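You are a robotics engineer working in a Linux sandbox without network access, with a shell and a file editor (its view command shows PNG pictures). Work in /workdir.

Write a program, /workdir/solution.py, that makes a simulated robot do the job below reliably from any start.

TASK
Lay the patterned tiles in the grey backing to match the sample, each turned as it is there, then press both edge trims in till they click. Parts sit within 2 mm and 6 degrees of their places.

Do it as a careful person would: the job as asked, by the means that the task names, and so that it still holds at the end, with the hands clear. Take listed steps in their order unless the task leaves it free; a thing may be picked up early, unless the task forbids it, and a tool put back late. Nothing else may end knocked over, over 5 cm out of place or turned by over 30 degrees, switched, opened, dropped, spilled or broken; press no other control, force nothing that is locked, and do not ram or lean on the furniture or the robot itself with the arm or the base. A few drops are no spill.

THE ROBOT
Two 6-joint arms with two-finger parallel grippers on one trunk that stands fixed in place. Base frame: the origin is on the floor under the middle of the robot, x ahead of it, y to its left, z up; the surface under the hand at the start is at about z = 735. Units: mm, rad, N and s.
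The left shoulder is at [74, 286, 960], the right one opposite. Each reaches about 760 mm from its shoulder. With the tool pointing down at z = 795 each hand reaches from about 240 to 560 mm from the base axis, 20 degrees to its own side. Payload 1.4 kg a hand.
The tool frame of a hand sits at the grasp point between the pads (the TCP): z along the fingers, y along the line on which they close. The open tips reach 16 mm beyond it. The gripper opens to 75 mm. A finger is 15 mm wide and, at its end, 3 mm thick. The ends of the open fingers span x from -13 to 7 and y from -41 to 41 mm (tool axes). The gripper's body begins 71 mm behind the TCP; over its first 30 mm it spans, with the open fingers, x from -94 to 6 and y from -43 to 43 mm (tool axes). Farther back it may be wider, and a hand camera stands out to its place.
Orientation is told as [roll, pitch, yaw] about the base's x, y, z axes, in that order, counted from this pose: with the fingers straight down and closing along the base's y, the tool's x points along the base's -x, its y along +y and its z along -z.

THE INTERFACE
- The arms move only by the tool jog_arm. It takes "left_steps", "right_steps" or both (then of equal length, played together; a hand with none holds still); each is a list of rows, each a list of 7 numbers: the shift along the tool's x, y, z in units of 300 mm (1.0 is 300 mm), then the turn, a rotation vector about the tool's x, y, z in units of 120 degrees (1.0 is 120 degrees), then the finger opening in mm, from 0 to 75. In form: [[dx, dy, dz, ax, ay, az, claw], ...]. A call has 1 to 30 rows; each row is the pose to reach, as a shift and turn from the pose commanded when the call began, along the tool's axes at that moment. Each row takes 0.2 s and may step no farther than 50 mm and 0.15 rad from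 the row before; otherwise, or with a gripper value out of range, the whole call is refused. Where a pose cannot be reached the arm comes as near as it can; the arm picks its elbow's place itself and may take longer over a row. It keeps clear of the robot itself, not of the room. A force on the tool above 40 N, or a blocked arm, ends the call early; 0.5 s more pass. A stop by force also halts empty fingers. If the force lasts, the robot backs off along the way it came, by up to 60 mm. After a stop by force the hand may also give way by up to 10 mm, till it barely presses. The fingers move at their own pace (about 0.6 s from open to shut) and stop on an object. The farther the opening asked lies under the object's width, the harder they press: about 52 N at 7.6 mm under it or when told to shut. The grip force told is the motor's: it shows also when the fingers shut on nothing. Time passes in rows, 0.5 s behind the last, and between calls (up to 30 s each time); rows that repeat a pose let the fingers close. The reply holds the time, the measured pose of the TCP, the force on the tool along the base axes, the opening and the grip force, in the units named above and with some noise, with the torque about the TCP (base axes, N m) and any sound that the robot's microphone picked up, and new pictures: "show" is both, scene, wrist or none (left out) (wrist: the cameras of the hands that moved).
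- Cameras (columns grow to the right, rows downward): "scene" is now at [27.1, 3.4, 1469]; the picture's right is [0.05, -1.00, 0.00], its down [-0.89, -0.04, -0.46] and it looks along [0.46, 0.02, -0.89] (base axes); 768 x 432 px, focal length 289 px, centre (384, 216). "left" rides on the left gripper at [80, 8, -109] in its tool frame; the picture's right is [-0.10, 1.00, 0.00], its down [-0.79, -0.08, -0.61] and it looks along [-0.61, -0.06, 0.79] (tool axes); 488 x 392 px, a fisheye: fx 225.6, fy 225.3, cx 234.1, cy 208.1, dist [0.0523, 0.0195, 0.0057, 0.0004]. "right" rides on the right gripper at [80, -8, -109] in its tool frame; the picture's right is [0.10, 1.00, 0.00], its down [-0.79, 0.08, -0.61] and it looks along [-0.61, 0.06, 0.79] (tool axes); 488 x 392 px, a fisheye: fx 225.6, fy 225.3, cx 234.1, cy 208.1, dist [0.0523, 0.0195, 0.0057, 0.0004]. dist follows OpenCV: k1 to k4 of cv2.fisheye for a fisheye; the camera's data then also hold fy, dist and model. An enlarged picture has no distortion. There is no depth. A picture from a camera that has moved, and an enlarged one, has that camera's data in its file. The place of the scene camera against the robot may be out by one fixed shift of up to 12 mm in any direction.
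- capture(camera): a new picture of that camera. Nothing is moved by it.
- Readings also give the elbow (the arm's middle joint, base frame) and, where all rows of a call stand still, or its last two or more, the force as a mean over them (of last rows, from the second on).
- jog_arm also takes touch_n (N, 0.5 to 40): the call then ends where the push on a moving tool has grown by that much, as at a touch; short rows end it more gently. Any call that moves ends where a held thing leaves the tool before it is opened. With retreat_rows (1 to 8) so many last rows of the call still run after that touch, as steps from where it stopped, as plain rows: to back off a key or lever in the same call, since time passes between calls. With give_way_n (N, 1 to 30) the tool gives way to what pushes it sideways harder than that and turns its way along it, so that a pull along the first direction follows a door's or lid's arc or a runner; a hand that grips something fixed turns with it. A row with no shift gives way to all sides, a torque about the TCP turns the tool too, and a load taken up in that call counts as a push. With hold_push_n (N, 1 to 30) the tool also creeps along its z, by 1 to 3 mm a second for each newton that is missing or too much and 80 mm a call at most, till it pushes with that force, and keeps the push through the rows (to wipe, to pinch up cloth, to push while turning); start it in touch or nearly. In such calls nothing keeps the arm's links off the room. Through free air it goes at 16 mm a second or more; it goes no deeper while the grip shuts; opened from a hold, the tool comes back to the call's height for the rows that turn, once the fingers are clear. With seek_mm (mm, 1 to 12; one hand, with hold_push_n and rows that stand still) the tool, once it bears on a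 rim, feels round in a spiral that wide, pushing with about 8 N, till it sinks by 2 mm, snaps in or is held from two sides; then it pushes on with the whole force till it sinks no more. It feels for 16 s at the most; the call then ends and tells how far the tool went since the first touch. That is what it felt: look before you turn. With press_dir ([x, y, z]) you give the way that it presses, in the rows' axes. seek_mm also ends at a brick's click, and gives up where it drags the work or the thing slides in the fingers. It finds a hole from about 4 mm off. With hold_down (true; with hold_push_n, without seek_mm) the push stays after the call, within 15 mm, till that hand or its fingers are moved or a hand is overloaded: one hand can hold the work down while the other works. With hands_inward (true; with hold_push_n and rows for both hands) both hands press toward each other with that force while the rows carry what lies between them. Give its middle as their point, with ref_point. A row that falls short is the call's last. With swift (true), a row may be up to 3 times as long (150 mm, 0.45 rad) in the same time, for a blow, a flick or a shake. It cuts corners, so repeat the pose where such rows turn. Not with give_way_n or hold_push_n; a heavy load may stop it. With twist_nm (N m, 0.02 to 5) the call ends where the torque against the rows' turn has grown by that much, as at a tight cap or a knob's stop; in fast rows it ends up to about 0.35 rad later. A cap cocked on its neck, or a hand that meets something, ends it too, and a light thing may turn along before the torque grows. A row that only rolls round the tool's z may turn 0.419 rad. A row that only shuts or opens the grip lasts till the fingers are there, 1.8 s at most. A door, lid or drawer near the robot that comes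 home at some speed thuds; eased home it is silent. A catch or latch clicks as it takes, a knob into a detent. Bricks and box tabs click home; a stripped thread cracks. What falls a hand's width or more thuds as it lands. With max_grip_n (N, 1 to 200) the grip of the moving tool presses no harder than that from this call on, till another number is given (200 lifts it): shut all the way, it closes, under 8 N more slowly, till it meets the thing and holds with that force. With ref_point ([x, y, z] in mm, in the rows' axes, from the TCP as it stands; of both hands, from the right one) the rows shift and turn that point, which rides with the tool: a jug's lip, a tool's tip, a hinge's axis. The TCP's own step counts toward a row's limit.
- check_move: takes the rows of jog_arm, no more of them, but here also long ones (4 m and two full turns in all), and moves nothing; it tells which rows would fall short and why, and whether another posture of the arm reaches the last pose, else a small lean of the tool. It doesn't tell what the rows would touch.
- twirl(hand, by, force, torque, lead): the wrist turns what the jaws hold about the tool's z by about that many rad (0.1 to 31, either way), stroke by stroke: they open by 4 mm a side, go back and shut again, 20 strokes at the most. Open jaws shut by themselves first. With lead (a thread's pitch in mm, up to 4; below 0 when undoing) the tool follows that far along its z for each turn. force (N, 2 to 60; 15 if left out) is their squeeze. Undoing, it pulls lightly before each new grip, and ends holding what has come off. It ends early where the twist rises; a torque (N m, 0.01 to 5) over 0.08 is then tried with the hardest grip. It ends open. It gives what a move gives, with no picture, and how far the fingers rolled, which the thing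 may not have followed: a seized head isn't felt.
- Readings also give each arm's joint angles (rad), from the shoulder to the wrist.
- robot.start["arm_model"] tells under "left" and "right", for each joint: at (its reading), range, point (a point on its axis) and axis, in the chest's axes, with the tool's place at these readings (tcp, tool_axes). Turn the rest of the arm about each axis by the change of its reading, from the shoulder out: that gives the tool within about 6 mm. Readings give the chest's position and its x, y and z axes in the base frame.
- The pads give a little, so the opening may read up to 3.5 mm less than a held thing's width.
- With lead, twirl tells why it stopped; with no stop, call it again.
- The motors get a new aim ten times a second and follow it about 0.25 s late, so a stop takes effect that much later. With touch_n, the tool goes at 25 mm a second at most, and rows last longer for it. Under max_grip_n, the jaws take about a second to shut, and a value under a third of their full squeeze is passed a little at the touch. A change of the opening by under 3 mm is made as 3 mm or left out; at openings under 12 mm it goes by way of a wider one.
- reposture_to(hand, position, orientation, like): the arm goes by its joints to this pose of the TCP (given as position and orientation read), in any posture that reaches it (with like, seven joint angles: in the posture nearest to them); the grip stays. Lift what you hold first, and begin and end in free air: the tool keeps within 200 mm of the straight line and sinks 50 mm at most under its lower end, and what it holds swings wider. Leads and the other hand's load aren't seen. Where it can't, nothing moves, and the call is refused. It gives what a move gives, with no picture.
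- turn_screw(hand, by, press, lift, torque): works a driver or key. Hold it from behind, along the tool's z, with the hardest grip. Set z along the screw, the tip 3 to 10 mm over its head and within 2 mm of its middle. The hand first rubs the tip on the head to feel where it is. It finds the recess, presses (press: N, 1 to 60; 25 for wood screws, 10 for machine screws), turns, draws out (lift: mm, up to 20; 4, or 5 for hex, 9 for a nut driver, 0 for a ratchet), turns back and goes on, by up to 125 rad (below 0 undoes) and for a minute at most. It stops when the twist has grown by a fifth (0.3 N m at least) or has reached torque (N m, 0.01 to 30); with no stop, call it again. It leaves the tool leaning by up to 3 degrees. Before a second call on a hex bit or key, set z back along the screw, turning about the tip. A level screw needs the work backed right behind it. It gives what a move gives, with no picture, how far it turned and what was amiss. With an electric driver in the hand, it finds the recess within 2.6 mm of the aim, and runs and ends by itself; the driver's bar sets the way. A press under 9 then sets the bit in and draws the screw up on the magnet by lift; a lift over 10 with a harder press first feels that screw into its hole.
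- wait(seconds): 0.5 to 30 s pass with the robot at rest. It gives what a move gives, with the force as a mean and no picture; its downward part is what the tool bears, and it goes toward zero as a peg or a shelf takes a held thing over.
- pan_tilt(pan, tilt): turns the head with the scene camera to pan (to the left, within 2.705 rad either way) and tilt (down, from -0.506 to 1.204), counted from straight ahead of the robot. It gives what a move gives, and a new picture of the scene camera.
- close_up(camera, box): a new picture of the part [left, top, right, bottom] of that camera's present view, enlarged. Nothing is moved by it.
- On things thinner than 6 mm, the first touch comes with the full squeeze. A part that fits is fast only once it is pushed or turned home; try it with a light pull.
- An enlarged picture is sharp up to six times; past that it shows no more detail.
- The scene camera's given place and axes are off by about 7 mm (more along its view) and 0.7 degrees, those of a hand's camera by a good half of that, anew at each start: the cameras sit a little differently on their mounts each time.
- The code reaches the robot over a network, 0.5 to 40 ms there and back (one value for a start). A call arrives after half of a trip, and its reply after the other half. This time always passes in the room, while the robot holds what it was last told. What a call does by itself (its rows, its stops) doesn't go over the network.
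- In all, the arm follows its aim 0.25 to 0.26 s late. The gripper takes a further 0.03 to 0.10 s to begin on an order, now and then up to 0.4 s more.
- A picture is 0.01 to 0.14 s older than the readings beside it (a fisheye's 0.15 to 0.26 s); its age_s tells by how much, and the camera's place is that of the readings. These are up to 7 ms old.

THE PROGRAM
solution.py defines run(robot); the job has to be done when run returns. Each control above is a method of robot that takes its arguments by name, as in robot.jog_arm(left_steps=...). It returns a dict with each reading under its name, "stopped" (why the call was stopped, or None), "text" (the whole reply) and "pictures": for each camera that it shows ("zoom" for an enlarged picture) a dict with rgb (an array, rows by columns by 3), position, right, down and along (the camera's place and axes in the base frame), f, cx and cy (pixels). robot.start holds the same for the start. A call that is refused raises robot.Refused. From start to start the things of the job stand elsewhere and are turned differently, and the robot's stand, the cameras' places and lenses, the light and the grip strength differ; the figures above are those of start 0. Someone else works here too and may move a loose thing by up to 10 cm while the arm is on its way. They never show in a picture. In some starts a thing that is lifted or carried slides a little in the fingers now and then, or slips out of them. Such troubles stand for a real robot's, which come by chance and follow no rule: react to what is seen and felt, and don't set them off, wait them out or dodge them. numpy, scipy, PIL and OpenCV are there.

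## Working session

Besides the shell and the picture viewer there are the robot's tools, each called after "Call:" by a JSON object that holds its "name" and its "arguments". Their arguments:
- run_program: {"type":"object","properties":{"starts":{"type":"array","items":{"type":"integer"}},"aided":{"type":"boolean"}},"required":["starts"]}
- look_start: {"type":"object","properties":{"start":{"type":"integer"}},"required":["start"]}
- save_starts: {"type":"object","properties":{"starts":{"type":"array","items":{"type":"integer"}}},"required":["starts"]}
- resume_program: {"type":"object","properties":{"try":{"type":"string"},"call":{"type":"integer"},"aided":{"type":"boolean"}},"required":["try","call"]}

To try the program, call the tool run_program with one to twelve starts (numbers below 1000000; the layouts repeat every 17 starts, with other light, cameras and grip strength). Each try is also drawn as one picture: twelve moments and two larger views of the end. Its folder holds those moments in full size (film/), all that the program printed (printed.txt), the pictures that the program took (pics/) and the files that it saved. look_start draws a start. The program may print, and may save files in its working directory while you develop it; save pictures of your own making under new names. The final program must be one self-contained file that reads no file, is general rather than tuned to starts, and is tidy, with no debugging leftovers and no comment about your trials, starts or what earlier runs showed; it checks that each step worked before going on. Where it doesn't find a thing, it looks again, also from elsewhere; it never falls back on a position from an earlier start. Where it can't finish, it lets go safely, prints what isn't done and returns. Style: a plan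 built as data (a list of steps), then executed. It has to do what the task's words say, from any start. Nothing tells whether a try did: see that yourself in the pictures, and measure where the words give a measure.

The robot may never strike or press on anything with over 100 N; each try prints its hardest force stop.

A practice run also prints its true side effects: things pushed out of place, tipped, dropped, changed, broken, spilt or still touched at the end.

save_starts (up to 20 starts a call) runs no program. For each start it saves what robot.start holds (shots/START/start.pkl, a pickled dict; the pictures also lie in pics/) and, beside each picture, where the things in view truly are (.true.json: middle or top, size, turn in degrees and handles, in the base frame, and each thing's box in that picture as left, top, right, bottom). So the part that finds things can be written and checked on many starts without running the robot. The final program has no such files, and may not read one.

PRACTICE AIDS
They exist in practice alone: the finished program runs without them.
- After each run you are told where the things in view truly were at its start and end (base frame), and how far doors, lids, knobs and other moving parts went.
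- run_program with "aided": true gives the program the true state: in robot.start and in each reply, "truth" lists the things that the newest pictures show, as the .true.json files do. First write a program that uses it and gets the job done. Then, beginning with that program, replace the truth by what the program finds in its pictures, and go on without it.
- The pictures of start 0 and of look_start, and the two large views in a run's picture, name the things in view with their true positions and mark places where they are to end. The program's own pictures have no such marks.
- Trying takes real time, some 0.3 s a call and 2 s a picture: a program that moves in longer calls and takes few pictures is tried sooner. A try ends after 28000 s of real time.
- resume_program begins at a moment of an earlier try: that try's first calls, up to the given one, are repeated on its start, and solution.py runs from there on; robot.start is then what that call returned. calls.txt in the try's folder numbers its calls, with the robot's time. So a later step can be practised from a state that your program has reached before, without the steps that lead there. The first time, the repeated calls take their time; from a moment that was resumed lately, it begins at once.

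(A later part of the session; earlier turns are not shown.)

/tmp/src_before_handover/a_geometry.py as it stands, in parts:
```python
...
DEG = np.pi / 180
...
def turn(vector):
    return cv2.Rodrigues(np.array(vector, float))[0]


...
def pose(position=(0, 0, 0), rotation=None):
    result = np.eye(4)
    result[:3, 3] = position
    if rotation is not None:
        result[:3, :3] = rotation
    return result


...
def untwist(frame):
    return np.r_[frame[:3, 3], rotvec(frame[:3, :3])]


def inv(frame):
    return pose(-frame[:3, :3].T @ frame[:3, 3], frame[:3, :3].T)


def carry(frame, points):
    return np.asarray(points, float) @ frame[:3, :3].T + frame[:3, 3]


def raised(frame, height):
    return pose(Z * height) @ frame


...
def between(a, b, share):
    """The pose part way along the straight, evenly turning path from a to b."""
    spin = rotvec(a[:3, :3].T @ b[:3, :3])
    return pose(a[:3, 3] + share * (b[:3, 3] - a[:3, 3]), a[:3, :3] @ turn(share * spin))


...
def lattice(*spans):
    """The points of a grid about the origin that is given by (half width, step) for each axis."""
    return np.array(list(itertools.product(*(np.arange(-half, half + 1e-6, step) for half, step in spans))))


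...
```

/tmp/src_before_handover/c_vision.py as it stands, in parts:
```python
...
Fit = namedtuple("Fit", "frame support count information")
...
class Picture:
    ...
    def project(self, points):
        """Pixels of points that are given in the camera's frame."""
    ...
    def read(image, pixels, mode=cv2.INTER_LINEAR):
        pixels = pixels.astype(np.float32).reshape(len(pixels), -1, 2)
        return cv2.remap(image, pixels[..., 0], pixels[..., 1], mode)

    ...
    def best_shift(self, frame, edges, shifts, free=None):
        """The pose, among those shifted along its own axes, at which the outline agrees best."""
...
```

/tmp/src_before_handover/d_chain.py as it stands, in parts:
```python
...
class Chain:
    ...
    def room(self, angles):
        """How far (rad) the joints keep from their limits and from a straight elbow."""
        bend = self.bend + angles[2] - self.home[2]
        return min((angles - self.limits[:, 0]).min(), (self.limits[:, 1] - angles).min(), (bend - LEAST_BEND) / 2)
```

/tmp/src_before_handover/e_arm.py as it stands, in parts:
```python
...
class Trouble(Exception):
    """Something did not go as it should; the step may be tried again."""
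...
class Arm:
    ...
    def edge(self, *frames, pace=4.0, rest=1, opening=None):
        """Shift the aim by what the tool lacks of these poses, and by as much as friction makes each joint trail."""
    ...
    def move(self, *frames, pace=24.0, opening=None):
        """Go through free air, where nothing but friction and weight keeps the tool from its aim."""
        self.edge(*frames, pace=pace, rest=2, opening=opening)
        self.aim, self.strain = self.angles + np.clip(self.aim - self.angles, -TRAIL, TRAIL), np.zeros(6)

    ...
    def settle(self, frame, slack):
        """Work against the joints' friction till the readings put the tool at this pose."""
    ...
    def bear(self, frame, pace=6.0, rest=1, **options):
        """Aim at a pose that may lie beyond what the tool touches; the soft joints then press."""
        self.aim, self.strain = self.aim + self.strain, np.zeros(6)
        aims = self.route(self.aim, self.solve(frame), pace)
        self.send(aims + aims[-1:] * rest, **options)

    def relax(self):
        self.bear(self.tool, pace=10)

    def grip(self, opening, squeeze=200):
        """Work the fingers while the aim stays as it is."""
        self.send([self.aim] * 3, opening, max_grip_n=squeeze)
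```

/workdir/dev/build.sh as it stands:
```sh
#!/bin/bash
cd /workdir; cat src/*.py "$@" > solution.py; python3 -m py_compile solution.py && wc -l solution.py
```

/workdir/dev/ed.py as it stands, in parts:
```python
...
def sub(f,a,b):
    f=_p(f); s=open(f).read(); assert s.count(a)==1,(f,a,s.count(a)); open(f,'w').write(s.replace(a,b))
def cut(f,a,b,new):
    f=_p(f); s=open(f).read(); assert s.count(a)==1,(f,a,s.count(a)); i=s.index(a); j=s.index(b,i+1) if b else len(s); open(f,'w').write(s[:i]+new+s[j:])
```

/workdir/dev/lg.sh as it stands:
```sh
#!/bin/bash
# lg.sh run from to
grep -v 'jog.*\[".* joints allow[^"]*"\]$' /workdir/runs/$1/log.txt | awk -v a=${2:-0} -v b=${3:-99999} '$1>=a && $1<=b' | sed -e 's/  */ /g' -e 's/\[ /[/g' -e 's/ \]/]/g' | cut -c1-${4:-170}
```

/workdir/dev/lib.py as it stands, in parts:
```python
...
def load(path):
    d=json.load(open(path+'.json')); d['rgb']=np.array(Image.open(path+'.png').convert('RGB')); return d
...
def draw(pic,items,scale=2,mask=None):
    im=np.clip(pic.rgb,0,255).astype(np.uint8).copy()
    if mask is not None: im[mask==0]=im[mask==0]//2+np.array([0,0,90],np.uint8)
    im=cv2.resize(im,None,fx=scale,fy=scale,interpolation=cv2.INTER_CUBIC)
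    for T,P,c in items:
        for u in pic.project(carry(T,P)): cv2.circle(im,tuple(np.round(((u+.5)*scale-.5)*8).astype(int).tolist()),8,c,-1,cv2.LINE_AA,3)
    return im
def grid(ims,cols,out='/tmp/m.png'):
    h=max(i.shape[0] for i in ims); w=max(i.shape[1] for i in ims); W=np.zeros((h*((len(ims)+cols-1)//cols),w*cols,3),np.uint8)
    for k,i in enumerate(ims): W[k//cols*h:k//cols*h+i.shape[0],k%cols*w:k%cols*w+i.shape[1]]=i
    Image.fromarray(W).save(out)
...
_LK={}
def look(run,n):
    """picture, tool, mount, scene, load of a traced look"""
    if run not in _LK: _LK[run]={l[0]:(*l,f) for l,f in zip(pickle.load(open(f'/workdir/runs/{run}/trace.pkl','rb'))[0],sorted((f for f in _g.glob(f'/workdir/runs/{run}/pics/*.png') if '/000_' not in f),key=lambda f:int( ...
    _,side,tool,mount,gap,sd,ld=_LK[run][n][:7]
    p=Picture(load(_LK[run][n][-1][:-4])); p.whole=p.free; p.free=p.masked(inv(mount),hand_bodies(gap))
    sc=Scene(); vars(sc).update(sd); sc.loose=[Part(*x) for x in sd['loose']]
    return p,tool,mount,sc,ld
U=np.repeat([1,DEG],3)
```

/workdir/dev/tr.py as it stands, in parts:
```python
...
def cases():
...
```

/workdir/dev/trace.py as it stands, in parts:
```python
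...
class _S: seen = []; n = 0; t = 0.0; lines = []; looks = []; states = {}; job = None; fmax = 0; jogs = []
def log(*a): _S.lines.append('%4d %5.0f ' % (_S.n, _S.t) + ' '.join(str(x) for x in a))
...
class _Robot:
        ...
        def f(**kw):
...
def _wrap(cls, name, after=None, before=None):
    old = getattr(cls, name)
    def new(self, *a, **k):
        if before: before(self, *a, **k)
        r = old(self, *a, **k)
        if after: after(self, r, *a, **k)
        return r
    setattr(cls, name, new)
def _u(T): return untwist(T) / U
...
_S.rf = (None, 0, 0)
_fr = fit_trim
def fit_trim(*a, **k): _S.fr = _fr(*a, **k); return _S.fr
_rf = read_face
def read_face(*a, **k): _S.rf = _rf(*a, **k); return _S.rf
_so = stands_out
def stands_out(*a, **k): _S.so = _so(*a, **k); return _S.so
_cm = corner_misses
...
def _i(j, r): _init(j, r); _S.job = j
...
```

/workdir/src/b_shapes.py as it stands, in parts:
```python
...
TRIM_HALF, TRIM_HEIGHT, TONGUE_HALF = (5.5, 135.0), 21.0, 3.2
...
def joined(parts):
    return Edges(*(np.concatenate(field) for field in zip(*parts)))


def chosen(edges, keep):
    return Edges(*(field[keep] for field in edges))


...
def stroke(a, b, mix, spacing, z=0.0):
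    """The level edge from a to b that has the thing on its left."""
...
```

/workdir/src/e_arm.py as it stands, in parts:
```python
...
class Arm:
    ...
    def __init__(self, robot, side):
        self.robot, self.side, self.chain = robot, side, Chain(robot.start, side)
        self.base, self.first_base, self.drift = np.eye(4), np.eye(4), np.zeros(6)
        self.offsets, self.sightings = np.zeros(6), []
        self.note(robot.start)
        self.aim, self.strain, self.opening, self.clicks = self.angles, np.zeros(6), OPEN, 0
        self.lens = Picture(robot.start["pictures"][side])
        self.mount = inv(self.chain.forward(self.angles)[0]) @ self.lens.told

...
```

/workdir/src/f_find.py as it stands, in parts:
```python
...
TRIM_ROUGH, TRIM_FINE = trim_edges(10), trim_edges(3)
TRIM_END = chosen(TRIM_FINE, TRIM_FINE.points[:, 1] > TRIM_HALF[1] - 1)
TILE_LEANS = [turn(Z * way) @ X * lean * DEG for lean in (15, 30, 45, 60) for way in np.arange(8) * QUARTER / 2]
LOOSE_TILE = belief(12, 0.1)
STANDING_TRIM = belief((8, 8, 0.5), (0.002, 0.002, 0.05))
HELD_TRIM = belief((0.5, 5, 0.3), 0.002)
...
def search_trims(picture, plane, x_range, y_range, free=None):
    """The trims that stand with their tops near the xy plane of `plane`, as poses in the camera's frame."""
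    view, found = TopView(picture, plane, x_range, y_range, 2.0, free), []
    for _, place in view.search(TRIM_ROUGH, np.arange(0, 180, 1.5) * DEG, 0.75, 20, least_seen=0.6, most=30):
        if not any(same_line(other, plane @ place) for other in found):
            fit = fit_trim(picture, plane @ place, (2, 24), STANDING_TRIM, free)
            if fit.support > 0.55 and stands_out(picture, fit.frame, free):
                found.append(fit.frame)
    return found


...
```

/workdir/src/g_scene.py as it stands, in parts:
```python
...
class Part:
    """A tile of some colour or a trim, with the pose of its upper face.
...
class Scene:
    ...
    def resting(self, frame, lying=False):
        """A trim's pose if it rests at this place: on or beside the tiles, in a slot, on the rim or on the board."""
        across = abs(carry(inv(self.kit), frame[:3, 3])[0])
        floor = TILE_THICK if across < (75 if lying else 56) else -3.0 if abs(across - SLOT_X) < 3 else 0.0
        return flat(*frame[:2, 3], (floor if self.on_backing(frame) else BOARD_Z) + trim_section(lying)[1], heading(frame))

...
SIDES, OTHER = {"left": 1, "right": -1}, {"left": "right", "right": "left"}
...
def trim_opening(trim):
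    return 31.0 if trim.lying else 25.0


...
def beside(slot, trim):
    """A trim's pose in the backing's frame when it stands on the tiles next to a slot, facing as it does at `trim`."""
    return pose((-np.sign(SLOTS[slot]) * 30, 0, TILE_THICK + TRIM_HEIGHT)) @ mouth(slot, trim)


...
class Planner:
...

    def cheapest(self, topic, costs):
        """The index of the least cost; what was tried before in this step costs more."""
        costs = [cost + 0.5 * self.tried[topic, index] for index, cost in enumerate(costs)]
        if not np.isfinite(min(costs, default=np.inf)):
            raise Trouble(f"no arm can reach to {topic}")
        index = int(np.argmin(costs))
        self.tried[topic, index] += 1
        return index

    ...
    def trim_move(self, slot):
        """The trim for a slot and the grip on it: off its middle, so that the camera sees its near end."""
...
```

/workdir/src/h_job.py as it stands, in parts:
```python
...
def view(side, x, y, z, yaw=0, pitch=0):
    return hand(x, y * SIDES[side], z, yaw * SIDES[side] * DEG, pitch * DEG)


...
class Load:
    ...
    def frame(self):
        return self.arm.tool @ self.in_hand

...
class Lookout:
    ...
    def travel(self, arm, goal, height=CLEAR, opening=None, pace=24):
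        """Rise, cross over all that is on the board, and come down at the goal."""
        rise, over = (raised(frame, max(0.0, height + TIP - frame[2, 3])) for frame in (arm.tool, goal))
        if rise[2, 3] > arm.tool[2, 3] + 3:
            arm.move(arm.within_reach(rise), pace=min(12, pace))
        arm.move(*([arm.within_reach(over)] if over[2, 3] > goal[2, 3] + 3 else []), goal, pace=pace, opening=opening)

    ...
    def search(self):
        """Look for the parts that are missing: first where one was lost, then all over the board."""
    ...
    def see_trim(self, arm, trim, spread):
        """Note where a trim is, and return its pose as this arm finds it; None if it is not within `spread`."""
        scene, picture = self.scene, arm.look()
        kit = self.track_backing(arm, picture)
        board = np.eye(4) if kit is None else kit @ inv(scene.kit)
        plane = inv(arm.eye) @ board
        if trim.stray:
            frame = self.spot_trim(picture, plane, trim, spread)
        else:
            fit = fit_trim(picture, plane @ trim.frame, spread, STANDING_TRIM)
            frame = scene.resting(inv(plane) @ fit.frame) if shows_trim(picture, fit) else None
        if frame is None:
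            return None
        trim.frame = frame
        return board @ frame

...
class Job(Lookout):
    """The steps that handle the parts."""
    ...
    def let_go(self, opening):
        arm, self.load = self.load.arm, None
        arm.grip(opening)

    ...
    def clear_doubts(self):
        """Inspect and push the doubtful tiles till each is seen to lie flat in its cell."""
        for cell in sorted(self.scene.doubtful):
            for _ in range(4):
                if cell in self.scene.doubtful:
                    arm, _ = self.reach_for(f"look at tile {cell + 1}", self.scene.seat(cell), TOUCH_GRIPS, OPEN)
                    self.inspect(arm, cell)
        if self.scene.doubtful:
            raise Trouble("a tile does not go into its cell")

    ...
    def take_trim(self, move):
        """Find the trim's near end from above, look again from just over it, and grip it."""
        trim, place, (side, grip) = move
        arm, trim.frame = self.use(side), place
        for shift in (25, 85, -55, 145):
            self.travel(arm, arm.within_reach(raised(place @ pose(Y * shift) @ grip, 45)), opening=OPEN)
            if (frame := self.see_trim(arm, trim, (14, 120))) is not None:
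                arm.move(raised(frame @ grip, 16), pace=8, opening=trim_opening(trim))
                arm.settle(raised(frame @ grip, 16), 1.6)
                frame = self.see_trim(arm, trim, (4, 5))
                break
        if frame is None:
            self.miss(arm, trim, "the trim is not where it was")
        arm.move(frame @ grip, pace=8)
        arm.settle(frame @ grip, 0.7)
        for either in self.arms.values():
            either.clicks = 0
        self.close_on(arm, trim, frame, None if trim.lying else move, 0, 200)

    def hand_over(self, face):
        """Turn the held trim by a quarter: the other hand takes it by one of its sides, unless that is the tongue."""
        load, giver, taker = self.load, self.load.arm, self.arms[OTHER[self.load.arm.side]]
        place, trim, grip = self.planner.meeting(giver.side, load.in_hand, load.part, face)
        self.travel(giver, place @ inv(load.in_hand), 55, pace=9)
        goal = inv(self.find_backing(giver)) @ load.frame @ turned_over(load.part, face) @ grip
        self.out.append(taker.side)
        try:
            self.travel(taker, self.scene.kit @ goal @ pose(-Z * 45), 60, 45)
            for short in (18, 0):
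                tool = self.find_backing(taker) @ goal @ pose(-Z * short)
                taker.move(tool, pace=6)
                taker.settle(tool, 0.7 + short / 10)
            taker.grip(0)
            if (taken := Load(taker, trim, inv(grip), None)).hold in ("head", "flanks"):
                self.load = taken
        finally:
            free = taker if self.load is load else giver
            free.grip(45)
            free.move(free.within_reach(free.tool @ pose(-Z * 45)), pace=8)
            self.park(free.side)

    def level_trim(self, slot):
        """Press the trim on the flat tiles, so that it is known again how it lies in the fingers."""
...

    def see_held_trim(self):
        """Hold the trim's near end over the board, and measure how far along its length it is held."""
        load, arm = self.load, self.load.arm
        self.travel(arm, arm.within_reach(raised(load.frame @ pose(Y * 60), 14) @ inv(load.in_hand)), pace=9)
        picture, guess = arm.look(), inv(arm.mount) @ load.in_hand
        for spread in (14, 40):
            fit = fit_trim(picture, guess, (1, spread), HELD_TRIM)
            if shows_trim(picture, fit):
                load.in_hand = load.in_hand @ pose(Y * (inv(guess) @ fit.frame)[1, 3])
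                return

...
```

```bash
cd /workdir; ls dev; cat dev/resume*.py 2>/dev/null; for r in runs/019_*; do echo $r $(grep "STEP press the near" $r/log.txt | head -1| cut -c1-10) $(tail -1 $r/log.txt | cut -c1-60); done
```

```text
an1.py
arm0.py
band.py
base.py
bench.py
build.sh
c1.py
c2.py
common.py
e1.py
e2.py
e3.py
e4.py
e_arm_old.py
ed.py
f1.py
f2.py
f3.py
f4.py
fault.py
fault2.py
g1.py
g2.py
g3.py
g4.py
held.py
jogs.py
kin.py
lg.sh
lib.py
mont.py
p1.py
p2.py
r1.py
show.py
showfit.py
solution_014.py
solution_017.py
t1.py
t2.py
t3.py
t4.py
t5.py
t6.py
tr.py
trace.py
v1.py
v2.py
v3.py
v4.py
vis0.py
x_body.py
x_still.py
zf.py
runs/019_start54 453 931 !! Not done: lay the tile in row 2, column 2; lay
runs/019_start55 385 463 492 608 !! The tiles are laid and both trims have clicked
runs/019_start56 455 573 568 718 !! The tiles are laid and both trims have clicked
runs/019_start57 440 525 544 658 !! The tiles are laid and both trims have clicked
runs/019_start58 430 521 523 650 !! The tiles are laid and both trims have clicked
runs/019_start59 359 443 469 575 !! The tiles are laid and both trims have clicked
runs/019_start60 434 520 526 636 !! The tiles are laid and both trims have clicked
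runs/019_start61 351 441 498 603 !! The tiles are laid and both trims have clicked
runs/019_start62 339 452 453 587 !! The tiles are laid and both trims have clicked
runs/019_start63 396 471 563 673 !! Not done: make the near trim click; press the
runs/019_start64 355 496 450 611 !! The tiles are laid and both trims have clicked
runs/019_start65 421 576 !! Not done: lay the tile in row 2, column 5; che
```

Call:
{"name": "save_starts", "arguments": {"starts": [59,61,62,55]}}

```text
shots/59: start.pkl, pics/000_scene.true.json, pics/000_right.true.json, pics/000_left.true.json
shots/61: start.pkl, pics/000_scene.true.json, pics/000_right.true.json, pics/000_left.true.json
shots/62: start.pkl, pics/000_scene.true.json, pics/000_right.true.json, pics/000_left.true.json
shots/55: start.pkl, pics/000_scene.true.json, pics/000_right.true.json, pics/000_left.true.json
```

```bash
cd /workdir; cat > dev/mkresume.py <<'EOF'
import pickle,sys,base64,zlib,numpy as np
run,title=sys.argv[1],sys.argv[2]
st=pickle.load(open(f'/workdir/runs/{run}/trace.pkl','rb'))[1]
key=[k for k in st if title in k][0]; n,blob=st[key]
s=pickle.load(open(f'/workdir/shots/{run.split("start")[1]}/start.pkl','rb')); s={k:v for k,v in s.items() if k not in('pictures','truth','text')}
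data=base64.b64encode(zlib.compress(pickle.dumps((s,blob)))).decode()
open('/tmp/resume.py','w').write(f'''
import base64, zlib
_start, _blob = pickle.loads(zlib.decompress(base64.b64decode("{data}")))
def _ri(j, r):
    r.start = {{**_start, 'pictures': {{s: next(iter(r.capture(camera=s)['pictures'].values())) for s in SIDES}}}}
    _i(j, r); d = pickle.loads(_blob)
    for k, a in j.arms.items(): vars(a).update(d['arms'][k])
    j.out = d['out']; vars(j.scene).update(d['scene']); j.scene.loose = [Part(*x) for x in d['scene']['loose']]
    _S.skip = 2
Job.__init__ = _ri
PLAN = PLAN[[s.title for s in PLAN].index("{key}"):]
''')
print(run,key,n)
EOF
cat > dev/fault3.py <<'EOF'

_rng = None; _dropped = set()
def _seed(j):
    global _rng
    if _rng is None: _rng = np.random.default_rng(int(abs(j.arms['left'].robot.start['left_position'][0]) * 1000 + abs(j.arms['right'].robot.start['right_position'][1]) * 10) + SALT)
    return _rng
SALT = 0
def _drop(j, slot):
    l = j.load; r = _seed(j); key = len(j.scene.slotted)
    if key not in _dropped:
        _dropped.add(key)
        end = raised(j.scene.kit @ beside(slot, l.frame), 16); share = r.uniform(0, 1)
        goal = between(l.frame, end, share); goal[2, 3] = max(goal[2, 3], 42)
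        for roll in r.choice([-1, 1]) * np.array([ROLL, -ROLL, 0]):
            tool = goal @ pose(rotation=turn(Y * roll * DEG)) @ inv(l.in_hand)
            if l.arm.room(tool) > 0.03: break
        j.travel(l.arm, tool, pace=9); log('FAULT trim', _u(l.frame)); l.arm.grip(18); l.arm.grip(0)
        raise Trouble('forced drop')
ROLL = 20
_wrap(Job, 'level_trim', None, _drop)
def print(*a):
    log('!!', *a)
    if 'forced' not in str(a[0]): builtins.print('%d' % _S.n, str(a[0])[:110] if 'Traceback' not in str(a[0]) else a[0])
EOF
sleep 20; ls shots/59; python3 dev/mkresume.py 019_start59 "near trim into" && dev/build.sh dev/trace.py dev/fault3.py /tmp/resume.py; sed -n 357,361p runs/019_start59/calls.txt | cut -c1-100
```

```text
pics
start.pkl
019_start59 press the near trim into its slot 359
2135 solution.py
357 441.0 s jog_arm
358 443.1 s jog_arm
359 443.1 s capture
360 447.7 s jog_arm
361 447.7 s capture
```

Call:
{"name": "resume_program", "arguments": {"try": "019_start59", "call": 359, "aided": true}}

```text
start 59: the program ran to its end; ended at 790 s after 218 calls; force stops 0; side effects: none; picture: runs/022_start59/film.png
truly, at the start (base frame, mm): yellow patterned tile middle [385.0, -200.0, 759.0], turned 87.0 degrees; blue patterned tile middle [295.0, 250.0, 759.0], turned -93.0 degrees; green patterned tile middle [340.0, 340.0, 759.0], turned 177.0 degrees; blue patterned tile middle [340.0, -290.0, 759.0], turned -177.0 degrees; yellow patterned tile middle [385.0, 250.0, 759.0], turned -90.0 degrees; blue patterned tile middle [295.0, -200.0, 759.0], turned 3.0 degrees; yellow patterned tile middle [430.0, -290.0, 759.0], turned -93.0 degrees; green patterned tile middle [475.0, -200.0, 759.0], turned -180.0 degrees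; yellow patterned tile middle [475.0, 250.0, 759.0], turned 93.0 degrees; blue patterned tile middle [430.0, 340.0, 759.0], turned 90.0 degrees; aluminium edge trim middle [495.0, 25.0, 757.0], turned -90.0 degrees; aluminium edge trim middle [540.0, 25.0, 757.0], turned -90.0 degrees; grey tile backing middle [365.0, 25.0, 758.0], turned -90.0 degrees; tiling kit board middle [465.0, 25.0, 745.0], turned -90.0 degrees; orange work t-shirt middle [360.0, -604.0, 776.0], its own corners (two of the hem, then the upper outer ends) [[224.0, -560.0, 737.0], [360.0, -586.0, 736.0], [274.0, -681.0, 738.0], [290.0, -525.0, 736.0]], the middle of its top edge [499.0, -613.0, 744.0], 13% lying open; finished border sample middle [660.0, 25.0, 830.0], turned -90.0 degrees
truly, at the end (base frame, mm): yellow patterned tile middle [338.0, -29.0, 769.0], turned 90.0 degrees; blue patterned tile middle [392.0, 79.0, 769.0], turned -90.0 degrees; green patterned tile middle [392.0, 25.0, 769.0], turned -89.0 degrees; blue patterned tile middle [392.0, -29.0, 769.0], turned 0.0 degrees; yellow patterned tile middle [339.0, 78.0, 769.0], turned 180.0 degrees; blue patterned tile middle [339.0, -83.0, 769.0], turned -180.0 degrees; yellow patterned tile middle [392.0, -83.0, 769.0], turned -90.0 degrees; green patterned tile middle [339.0, 25.0, 769.0], turned 90.0 degrees; yellow patterned tile middle [393.0, 133.0, 769.0], turned 0.0 degrees; blue patterned tile middle [339.0, 133.0, 769.0], turned 90.0 degrees; aluminium edge trim middle [459.0, 26.0, 752.0], turned -90.0 degrees; aluminium edge trim middle [301.0, 25.0, 769.0], turned -90.0 degrees; orange work t-shirt middle [360.0, -604.0, 776.0], its own corners (two of the hem, then the upper outer ends) [[224.0, -560.0, 737.0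], [360.0, -586.0, 736.0], [274.0, -681.0, 738.0], [290.0, -525.0, 736.0]], the middle of its top edge [499.0, -613.0, 744.0], 13% lying open
37 press the near trim into its slot: the trim is not standing
99 press the far trim into its slot: something holds the left hand back
109 press the far trim into its slot: something holds the left hand back
120 press the far trim into its slot: something holds the right hand back
131 press the far trim into its slot: something holds the left hand back
142 press the far trim into its slot: something holds the right hand back
153 press the far trim into its slot: something holds the left hand back
162 press the far trim into its slot: something holds the left hand back
173 press the far trim into its slot: something holds the right hand back
182 press the far trim into its slot: something holds the right hand back
192 press the far trim into its slot: something holds the right hand back
204 press the far trim into its slot: something holds the left hand back
213 press the far trim into its slot: something holds the left hand back
218 Not done: press the far trim into its slot; make the far trim click; check the finished panel
```

```bash
cd /workdir; ls runs | tail -3; dev/lg.sh 022_start59 0 112 140
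```

```text
020_start73
020_start75
022_start59
 2 0 STEP press the near trim into its slot
 2 0 take trim [128. 0. 3.] left head -0 lean [-0. -0.] off 44
 4 448 kit 0.99 n447 [1.7 3. 0.4 -0.3 -0.1 0.2] 
 4 448 trim 0.83 [1.7 -0.5 0.3 -0. 0. 0.]
 6 451 kit 0.99 n432 [-0.1 0.7 0.5 -0.2 -0.2 -0.1] 
 6 451 trim 0.55 [-0.1 0.1 0. 0. 0. -0.]
 13 458 close
 15 462 held gap 10.1 F [0. 0.2 -1.4]
 17 468 FAULT trim [97.9 1. 44. -0.1 -19.8 0.1]
 18 469 TRUTH aluminium edge trim [458. 26. 752.] -90.0 90
 19 470 !! press the near trim into its slot: forced drop
 19 470 recover
 25 478 kit 0.95 n679 [1.1 1.8 -0. -0.1 0.1 0.1] 
 25 478 spot [99.4 -0.3 46.9 0.1] [92.9 -0.4 3. 0.2]
 25 478 scan left [69. 18. 140.] missing {} loose 2
 25 478 take trim stray [93. -0. 3.] left head 0 lean [-0. 9.9] off 38
 27 481 kit 1.00 n551 [1.8 1.3 -0.1 -0.2 -0.2 0.1] 
 27 481 spot [92.9 -0.4 3. 0.2] [94.4 1.6 3. 0.2]
 27 481 trim 0.55 [1.5 2. 0. 0. 0. 0.]
 30 484 kit 0.99 n465 [0.2 -0.1 0.1 -0.2 -0.2 -0.2] 
 30 484 spot [94.4 1.6 3. 0.2] [95.4 3.2 3. 0.2]
 30 484 trim 0.55 [1. 1.5 0. 0. 0. 0.]
 36 490 close
 37 492 !! press the near trim into its slot: the trim is not standing
 37 492 recover
 40 496 take trim [172. 1. 3.] left head -0 lean [-1.9 10.] off 58
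 42 499 kit 0.99 n363 [1.7 2.1 -0.4 0. -0.3 0.] 
 42 499 trim 0.91 [2.4 -0.3 0.2 -0. 0. 0.2]
 45 502 kit 0.99 n385 [1.3 -0.3 1.2 -0.1 -0.7 -0.3] 
 45 502 trim 0.74 [-0.4 0.3 0. 0. 0. -0.]
 50 508 close
 52 512 held gap 9.9 F [-1.3 0.3 -1.2]
 56 520 kit 0.99 n387 [0.3 -0.9 0.6 -0.1 0.5 -0.] 
 63 527 kit 0.99 n348 [0.5 0.9 -0.8 0.1 -0. 0.1] 
 64 528 levelled [0. 58.4 -5.4 -10.4 0.] depth 6.6
 67 532 held trim 0.39 [0. 58.4 -5.4 -10.4 0.]
 69 535 kit 0.95 n382 [-1. -0.3 0.1 -0.1 0.6 -0.1] 
 72 537 kit 0.95 n323 [1. 1.2 -0.2 0. 0.1 0.2] 
 72 537 tongue -1 [-1.3 130.5 3.7] held 9.0 far [0.5 22.9] F [0.6 0.1 -0.4] L [-0.5 1.3 0.5]
 74 539 kit 0.96 n326 [0.1 0.4 0. 0.1 0. -0.] 
 74 539 tongue -1 [-0.8 132.2 3.9] held 9.2 far [-0.7 23.2] F [-1.3 0.6 -1.1] L [0.4 -0. 1.]
 76 540 kit 0.97 n311 [0.2 -0.2 0.2 -0.1 -0. 0.] 
 76 540 tongue -1 [-1.7 132.5 0.4] held 5.6 far [-3.2 19.5] F [-0.2 -0.6 -0.2] L [-0.3 1.8 -2.3]
 78 541 kit 0.97 n290 [0.2 0.1 -0.3 0. -0. -0.] 
 78 541 tongue -1 [-1.8 133.8 -2.1] held 2.9 far [-3.6 16.1] F [-0.6 0.3 0.8] L [2.2 0.1 -2.9]
 80 542 kit 0.99 n282 [-0.6 -0.9 0. -0.1 -0.1 -0.1] 
 80 542 tongue -1 [-3. 133. -4.4] held 0.7 far [-3.7 14.3] F [-0.6 0.4 0.2] L [1.9 -0.6 -2.8]
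 82 544 kit 0.99 n285 [0.1 -0.2 0.6 0.1 -0. -0.1] 
 82 544 tongue -1 [-3.1 134.5 -6.5] held -2.5 far [-4.4 7.9] F [1.2 -0.8 0.4] L [1.5 1.4 0.8]
 84 546 kit 0.97 n290 [-0. -0.3 -0. 0.1 -0.2 0.] 
 84 546 tongue -1 [-3.2 134.7 -5.2] held -3.5 far [-2.2 0.9] F [0.8 -0.2 1.3] L [2.4 3.3 0.]
 85 548 TRUTH aluminium edge trim [301. 25. 770.] -90.0 0
 86 548 kit 0.98 n294 [-0.1 0.1 0.1 0.2 -0.2 0.1] 
 86 548 tongue -1 [-3.6 134.6 -6.8] held -5.8 far [-3. -3.2] F [1.3 -1.3 1.6] L [1.4 3.7 -2.5]
 87 549 jog left F [-1.4 1.9 6.9] gap 9.9 []
 88 550 jog left F [-0.5 1.8 10.7] gap 9.9 []
 89 551 jog left F [-2.6 2. 14.] gap 9.9 []
 90 552 jog left F [-4.1 3.2 20.7] gap 9.9 ['heard: snap']
 91 554 pushed; clicks 1
 92 555 let go
 93 557 STEP make the near trim click
 93 557 STEP press the far trim into its slot
 93 557 take trim stray lying [95. 3. -7.] left head 0 lean [-0. -0.] off 64
 95 560 kit 1.00 n310 [1.4 2.4 -0.5 -0.1 -0.2 0.2] 
 95 560 spot [95.4 3.2 -7. 0.2] [94.9 2.2 -7. 0.2]
 95 560 trim 0.39 [-0.5 -1. 0. 0. 0. 0.]
 97 563 kit 0.96 n280 [-0.3 -0.2 -0.1 -0.3 -0.1 -0.1] 
 97 563 spot [94.9 2.2 -7. 0.2] [94.9 2.2 -7. 0.2]
 97 563 trim 0.39 [0. 0. 0. 0. 0. 0.]
 99 566 jog left F [-1.3 0.8 10.7] gap 31.3 []
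 99 566 !! press the far trim into its slot: something holds the left hand back
 99 566 recover
 102 571 take trim stray lying [95. 2. -7.] left head 0 lean [-0. 9.9] off 58
 104 573 kit 0.99 n413 [1.3 1. -0.5 -0.2 0.2 0.2] 
 104 573 spot [94.9 2.2 -7. 0.2] [94.9 2.2 -7. 0.2]
 104 573 trim 0.39 [0. 0. 0. 0. 0. 0.]
 107 576 kit 0.98 n301 [-0.1 -0.7 -0.2 -0.2 -0.4 -0.1] 
 107 576 spot [94.9 2.2 -7. 0.2] [94.4 1.6 -7. -0.3]
 107 576 trim 0.39 [-0.5 -0.5 0. 0. 0. -0.5]
 109 579 jog left F [0.3 0.6 12.7] gap 31.3 []
 109 579 !! press the far trim into its slot: something holds the left hand back
 109 579 recover
 112 584 take trim stray lying [94. 2. -7.] right head 180 lean [-0. -9.9] off 58
```

```bash
cd /workdir; cat > /tmp/t7.py <<'EOF'
exec(open('dev/lib.py').read())
run=sys.argv[1]; ims=[]
import glob
for n in map(int,sys.argv[2:]):
    p,tool,mount,sc,ld=look(run,n); guess=inv(mount)@ld[1]
    fit=fit_trim(p,guess,(1,14),HELD_TRIM); print(fit.support,fit.count,untwist(inv(guess)@fit.frame)/U,p.fit(fit.frame,TRIM_END,(2,),HELD_TRIM).count)
    ims.append(draw(p,[(fit.frame,TRIM_FINE.points,(255,0,0))],2))
grid(ims,2)
EOF
ls runs/022_start59/pics | head -8; python3 - <<'EOF'
import pickle
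L=pickle.load(open('/workdir/runs/022_start59/trace.pkl','rb'))[0]; print([l[0] for l in L][:8],len(L))
EOF
ls runs/022_start59/pics/*.png | wc -l
```

```text
400_left.json
400_left.png
401_left.json
401_left.png
402_right.json
402_right.png
404_left.json
404_left.png
[4, 6, 25, 27, 30, 42, 45, 56] 43
46
```

```bash
cd /workdir; python3 - <<'EOF'
s=open('dev/lib.py').read()
a=s.index("    if run not in _LK:"); b=s.index("    _,side,tool")
s=s[:a]+"""    if run not in _LK:
        L=pickle.load(open(f'/workdir/runs/{run}/trace.pkl','rb'))[0]
        F=sorted((f for f in _g.glob(f'/workdir/runs/{run}/pics/*.png') if '/000_' not in f),key=lambda f:int(f.split('/')[-1].split('_')[0]))
        _LK[run]={l[0]:(*l,f) for l,f in zip(L,F[-len(L):])}
"""+s[b:]
open('dev/lib.py','w').write(s)
EOF
python3 /tmp/t7.py 022_start59 67
```

```text
0.3939393939393939 26 [-0.51  0.59 -0.02 -0.01 -0.   -0.06] 12
```

View /tmp/m.png

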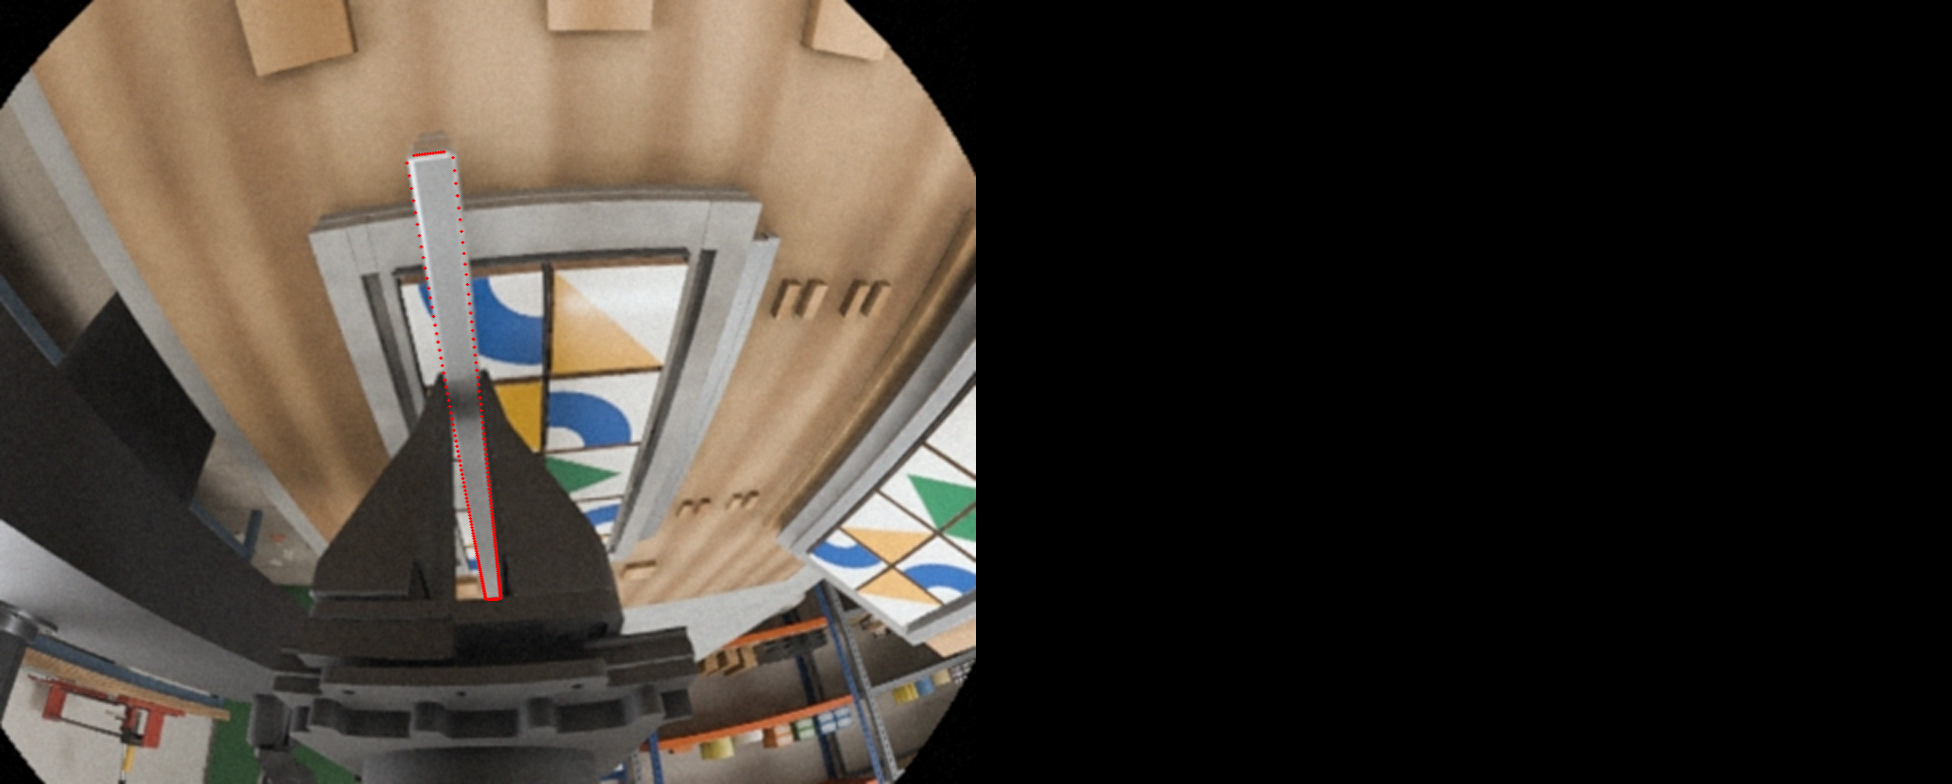

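```bash
cd /workdir; cat > /tmp/t8.py <<'EOF'
exec(open('dev/lib.py').read())
import glob,re
near=chosen(TRIM_FINE,TRIM_FINE.points[:,1]>112)
foot=stroke((2.7,134.7),(-2.7,134.7),'metal',0.8,-20.7)
M={'all':TRIM_FINE,'near':near,'foot':joined([near,foot])}
res={k:[] for k in M}; rng=np.random.default_rng(0); cases=[('022_start59',67)]
for f in sorted(glob.glob('runs/019_*/log.txt')+glob.glob('runs/020_*/log.txt')):
    L=open(f).read().split('\n')
    for a,b in zip(L,L[1:]):
        if 'held gap' in a and 'held trim' in b: cases.append((f.split('/')[1],int(b.split()[0])))
print(len(cases))
for run,n in cases:
    try: p,tool,mount,sc,ld=look(run,n)
    except KeyError: continue
    g0=inv(mount)@ld[1]; cam=inv(g0)[1,3]; o=[]
    for k,E in M.items():
        e=[]
        for d in (0,-9,-5,5,9):
            g=g0@pose(Y*d); st=p.best_shift(g,E,lattice((1,1),(14,0.5),(0,1)))
            fit=p.fit(st,near if k!='all' else E,(2,1.2),HELD_TRIM); ok=p.fit(fit.frame,TRIM_END,(2,),HELD_TRIM).count>8 and fit.support>(.4 if k=='all' else .5)
            e.append((inv(g0)@fit.frame)[1,3] if ok else np.nan)
        res[k].append(e); o.append('%s %s %.2f'%(k,np.round(e,0),fit.support))
    if any(np.nanmax(np.abs(np.nan_to_num(res[k][-1],nan=9)))>2.5 for k in M): print(run,n,'cam %.0f'%cam,*o)
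for k in M: r=np.array(res[k]); print(k,np.mean(np.abs(r)<2.5),np.mean(np.isnan(r)))
EOF
python3 /tmp/t8.py 2>&1 | sed 's/  */ /g' | cut -c1-170
```

```text
37
022_start59 67 cam 162 all [nan nan nan nan nan] 0.39 near [1. 1. 1. 1. 1.] 0.82 foot [1. 1. 1. 1. 1.] 0.82
020_start75 579 cam 182 all [-1. -1. -1. -1. -1.] 0.52 near [nan nan nan nan nan] 0.57 foot [nan nan nan nan nan] 0.46
all 0.972972972972973 0.02702702702702703
near 0.972972972972973 0.02702702702702703
foot 0.972972972972973 0.02702702702702703
```

```bash
cd /workdir; cat > /tmp/t7.py <<'EOF'
exec(open('dev/lib.py').read())
near=chosen(TRIM_FINE,TRIM_FINE.points[:,1]>112)
p,tool,mount,sc,ld=look('020_start75',579); g=inv(mount)@ld[1]
st=p.best_shift(g,near,lattice((1,1),(14,0.5),(0,1))); fit=p.fit(st,near,(2,1.2),HELD_TRIM)
print(untwist(inv(g)@fit.frame),fit.support,p.fit(fit.frame,TRIM_END,(2,),HELD_TRIM).count)
im=draw(p,[(fit.frame,near.points,(255,0,0))],4); c=(p.project(carry(g,Y*135))*4).astype(int); grid([im[max(0,c[1]-200):c[1]+250,c[0]-250:c[0]+250]],1)
EOF
python3 /tmp/t7.py
```

```text
[ 0.7   0.31 -0.01 -0.    0.    0.  ] 0.5714285714285714 8
```

View /tmp/m.png

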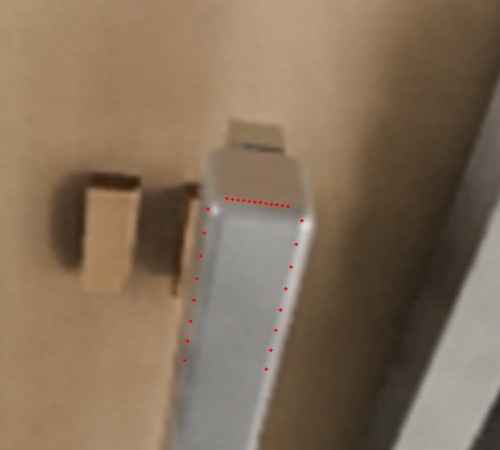

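```bash
cd /workdir; cat > /tmp/e9.py <<'EOF'
exec(open('dev/ed.py').read())
f='f_find.py'; g='g_scene.py'; h='h_job.py'
sub(f,'''TRIM_END = chosen(TRIM_FINE, TRIM_FINE.points[:, 1] > TRIM_HALF[1] - 1)
''','''TRIM_END, TRIM_STUB = (chosen(TRIM_FINE, TRIM_FINE.points[:, 1] > TRIM_HALF[1] - length) for length in (1, 23))
''')
cut(f,'''def fit_trim(''','''def stands_out''','''def fit_trim(picture, frame, spread, free=None):
    """A standing trim's fit, looked for within `spread` across and along it."""
    shifts = lattice((spread[0], 1), (spread[1], 1), (0, 1))
    return picture.fit(picture.best_shift(frame, TRIM_FINE, shifts, free), TRIM_FINE, (3, 2, 1.2), STANDING_TRIM, free)


def fit_held_trim(picture, frame, spread):
    """The fit of a held trim's near end, looked for within `spread` along it."""
    start = picture.best_shift(frame, TRIM_STUB, lattice((1, 1), (spread, 0.5), (0, 1)))
    return picture.fit(start, TRIM_STUB, (2, 1.2), HELD_TRIM)


def shows_trim(picture, fit):
    """Whether a fit is that of a trim whose end at +y is in view."""
    return fit.support > 0.4 and picture.fit(fit.frame, TRIM_END, (2,), HELD_TRIM).count > 7


''')
sub(f,'(2, 24), STANDING_TRIM, free)','(2, 24), free)')
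sub(h,'spread, STANDING_TRIM)','spread)')
sub(h,'fit_trim(picture, guess, (1, spread), HELD_TRIM)','fit_held_trim(picture, guess, spread)')
sub(g,'''    def cheapest(self''','''    def way_out(self, trim, grip):
        """How far a lying trim has to go sideways till the fingers have room on both its sides."""
        def crowding(shift):
            return self.crowding(trim, trim.frame @ pose(X * shift) @ grip, trim_opening(trim) + 2 + 3 * bool(shift))
        return min((0, 8, -8, 14, -14, 20, -20), key=crowding)

    def cheapest(self''')
sub(h,'''        arm.move(frame @ grip, pace=8)
        arm.settle(frame @ grip, 0.7)
''','''        if trim.lying and (shift := self.planner.way_out(trim, grip)):
            trim.frame = trim.frame @ pose(X * shift)
            return self.drag(arm, raised(frame @ grip, 7), frame[:3, 0] * shift)
        arm.move(frame @ grip, pace=8)
        arm.settle(frame @ grip, 0.7)
''')
sub(h,'''    def hand_over(self, face):''','''    def drag(self, arm, touch, shift):
        """Draw a thing along under the shut fingertips."""
        arm.move(raised(touch, 14), pace=8)
        arm.grip(0)
        arm.move(raised(touch, 3), pace=5)
        arm.bear(raised(arm.tool, -15))
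        arm.edge(pose(shift) @ arm.tool)
        arm.relax()
        arm.move(raised(arm.tool, 25), pace=8)

    def hand_over(self, face):''')
cut(h,'''        for _ in range(4):
            if self.load is None:
                self.search()
                self.take_trim''','''    def see_held_trim''','''        faces = itertools.cycle((1, -1))
        for _ in range(12):
            load = self.load
            if load is None:
                self.search()
                self.take_trim(self.planner.trim_move(slot))
            elif load.hold is None:
                raise Trouble("the trim has slipped out")
            elif load.hold != "head":
                self.hand_over(next(faces))
            else:
                self.level_trim(slot if load.move else 0)
                if load.move and 3.5 < load.depth < 11.5:
                    return
                self.let_go(25)
                self.scene.loose.append(Part("trim", self.scene.resting(load.frame), stray=True))
                load.arm.move(raised(load.arm.tool, 25), pace=8)
        raise Trouble("the trim cannot be got by its head")

''')
t='dev/trace.py'
sub(t,'''_rf = read_face''','''_fht = fit_held_trim
def fit_held_trim(*a, **k): _S.fr = _fht(*a, **k); return _S.fr
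_wrap(Job, 'drag', lambda j, r, a, t, s: log('  dragged', s))
_rf = read_face''')
sub(t,'''_fr = fit_trim''','''_S.fr = Fit(None, 0, 0, None); _fr = fit_trim''')
EOF
python3 /tmp/e9.py && dev/build.sh dev/trace.py dev/fault3.py /tmp/resume.py
```

```text
2164 solution.py
```

Call:
{"name": "resume_program", "arguments": {"try": "019_start59", "call": 359, "aided": true}}

```text
start 59: the program ran to its end; ended at 1765 s after 803 calls; force stops 0; side effects: none; picture: runs/023_start59/film.png
truly, at the start (base frame, mm): yellow patterned tile middle [385.0, -200.0, 759.0], turned 87.0 degrees; blue patterned tile middle [295.0, 250.0, 759.0], turned -93.0 degrees; green patterned tile middle [340.0, 340.0, 759.0], turned 177.0 degrees; blue patterned tile middle [340.0, -290.0, 759.0], turned -177.0 degrees; yellow patterned tile middle [385.0, 250.0, 759.0], turned -90.0 degrees; blue patterned tile middle [295.0, -200.0, 759.0], turned 3.0 degrees; yellow patterned tile middle [430.0, -290.0, 759.0], turned -93.0 degrees; green patterned tile middle [475.0, -200.0, 759.0], turned -180.0 degrees; yellow patterned tile middle [475.0, 250.0, 759.0], turned 93.0 degrees; blue patterned tile middle [430.0, 340.0, 759.0], turned 90.0 degrees; aluminium edge trim middle [495.0, 25.0, 757.0], turned -90.0 degrees; aluminium edge trim middle [540.0, 25.0, 757.0], turned -90.0 degrees; grey tile backing middle [365.0, 25.0, 758.0], turned -90.0 degrees; tiling kit board middle [465.0, 25.0, 745.0], turned -90.0 degrees; orange work t-shirt middle [360.0, -604.0, 776.0], its own corners (two of the hem, then the upper outer ends) [[224.0, -560.0, 737.0], [360.0, -586.0, 736.0], [274.0, -681.0, 738.0], [290.0, -525.0, 736.0]], the middle of its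 top edge [499.0, -613.0, 744.0], 13% lying open; finished border sample middle [660.0, 25.0, 830.0], turned -90.0 degrees
truly, at the end (base frame, mm): yellow patterned tile middle [338.0, -29.0, 769.0], turned 90.0 degrees; blue patterned tile middle [392.0, 79.0, 769.0], turned -90.0 degrees; green patterned tile middle [392.0, 25.0, 769.0], turned -89.0 degrees; blue patterned tile middle [392.0, -29.0, 769.0], turned 0.0 degrees; yellow patterned tile middle [339.0, 79.0, 769.0], turned -180.0 degrees; blue patterned tile middle [338.0, -83.0, 769.0], turned -180.0 degrees; yellow patterned tile middle [392.0, -83.0, 769.0], turned -90.0 degrees; green patterned tile middle [339.0, 25.0, 769.0], turned 90.0 degrees; yellow patterned tile middle [393.0, 133.0, 769.0], turned 0.0 degrees; blue patterned tile middle [339.0, 133.0, 769.0], turned 90.0 degrees; aluminium edge trim middle [429.0, 25.0, 769.0], turned -90.0 degrees; aluminium edge trim middle [301.0, 25.0, 769.0], turned -90.0 degrees; orange work t-shirt middle [360.0, -604.0, 776.0], its own corners (two of the hem, then the upper outer ends) [[224.0, -560.0, 737.0], [360.0, -586.0, 736.0], [274.0, -681.0, 738.0], [290.0, -525.0, 736.0]], the middle of its top edge [499.0, -613.0, 744.0], 13% lying open
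32 press the near trim into its slot: something holds the left hand back
45 press the near trim into its slot: something holds the left hand back
59 press the near trim into its slot: the trim is not standing
266 press the far trim into its slot: the trim cannot be got by its head
430 press the far trim into its slot: the trim cannot be got by its head
588 press the far trim into its slot: the trim cannot be got by its head
711 press the far trim into its slot: the trim is not standing
803 The tiles are laid and both trims have clicked home.
```

```bash
cd /workdir; dev/lg.sh 023_start59 0 60 130 | grep -v " kit \| trim 0"; echo; dev/lg.sh 023_start59 112 215 130 | grep -v " kit \| trim 0"
```

```text
 2 0 STEP press the near trim into its slot
 2 0 take trim [128. 0. 3.] left head -0 lean [-0. -0.] off 44
 10 455 close
 12 459 held gap 9.9 F [-0.6 -0.6 -1.]
 13 463 FAULT trim [99.2 0.2 43.6 -0.1 -20. -0.4]
 14 465 TRUTH aluminium edge trim [460. 27. 752.] -90.0 90
 15 466 !! press the near trim into its slot: forced drop
 15 466 recover
 21 473 spot [100.1 0.1 46.4 -0.3] [94. 10.6 3. 0.2]
 21 473 scan left [71. 20. 140.] missing {} loose 2
 21 473 take trim stray [94. 11. 3.] left head 0 lean [-0. 9.9] off 38
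 23 476 spot [94. 10.6 3. 0.2] [95.5 10.6 3. 0.2]
 26 480 spot [95.5 10.6 3. 0.2] [96. 5.6 3. -0.3]
 31 485 jog left F [0.6 -0.2 7.3] gap 24.6 []
 32 486 jog left F [0.4 0. 7.2] gap 24.6 []
 32 486 !! press the near trim into its slot: something holds the left hand back
 32 486 recover
 35 491 take trim stray [96. 6. 3.] left head -0 lean [-0. -0.] off 64
 37 493 spot [96. 5.6 3. -0.3] [95. 5.7 3. -0.3]
 39 495 spot [95. 5.7 3. -0.3] [95.5 4.6 3. -0.3]
 44 501 jog left F [-4.5 2.6 5.] gap 24.6 []
 45 502 !! press the near trim into its slot: something holds the left hand back
 45 502 recover
 48 507 take trim stray [96. 5. 3.] right head 180 lean [-0. -9.9] off 38
 52 520 spot [95.5 4.6 3. 179.7] [95. 0.2 3. -179.8]
 54 523 spot [95. 0.2 3. -179.8] [96. 0.2 3. -179.8]
 58 528 close
 59 529 !! press the near trim into its slot: the trim is not standing
 59 529 recover

 114 608 spot [95.5 0.2 -7. 0.2] [95.5 0.2 -7. 0.2]
 121 618 dragged [14. 0. 0.1]
 121 618 take trim stray lying [110. 0. -7.] left head 0 lean [-0. -0.] off 64
 124 621 spot [109.5 0.2 -7. 0.2] [96. 0.2 -7. -0.3]
 127 624 spot [96. 0.2 -7. -0.3] [95. 0.2 -7. 0.2]
 134 634 dragged [14. 0. 0.1]
 134 634 take trim stray lying [109. 0. -7.] left head 0 lean [-0. 9.9] off 58
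 137 638 spot [109. 0.2 -7. 0.2] [95.5 3.2 -7. -0.3]
 140 641 spot [95.5 3.2 -7. -0.3] [95. 2.7 -7. -0.3]
 147 651 dragged [14. -0.1 0.1]
 147 651 take trim stray lying [109. 3. -7.] right head 180 lean [-0. -9.9] off 58
 151 666 spot [109. 2.6 -7. 179.7] [95.5 0.2 -7. -179.8]
 153 668 spot [95.5 0.2 -7. -179.8] [95. 1.2 -7. -179.8]
 160 678 dragged [14. 0. -0.]
 160 678 take trim stray lying [109. 1. -7.] left head 0 lean [-0. 9.9] off 58
 164 693 spot [109. 1.2 -7. 0.2] [95.1 4.2 -7. -0.3]
 167 696 spot [95.1 4.2 -7. -0.3] [94.1 3.2 -7. -0.3]
 174 706 dragged [14. -0. 0.1]
 174 706 take trim stray lying [108. 3. -7.] left head -0 lean [0.1 19.6] off 59
 177 709 spot [108.1 3.1 -7. -0.3] [95.1 3.2 -7. -0.3]
 180 713 spot [95.1 3.2 -7. -0.3] [93.5 6.2 -7. 0.2]
 187 723 dragged [14. 0.1 -0.]
 187 723 take trim stray lying [108. 6. -7.] right head -180 lean [0.1 -19.6] off 59
 191 738 spot [107.5 6.2 -7. -179.8] [95.5 2.7 -7. 179.7]
 193 740 spot [95.5 2.7 -7. 179.7] [95. 1.2 -7. 179.7]
 200 750 dragged [14. -0.1 0.]
 200 750 take trim stray lying [109. 1. -7.] right head 180 lean [-0. -9.9] off 58
 203 753 spot [109. 1.1 -7. 179.7] [96.5 -1.3 -7. 179.7]
 206 757 spot [96.5 -1.3 -7. 179.7] [95. -0.3 -7. 179.7]
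 213 767 dragged [14. -0.1 -0.]
 213 767 take trim stray lying [109. -0. -7.] left head -0 lean [0.1 19.6] off 59
```

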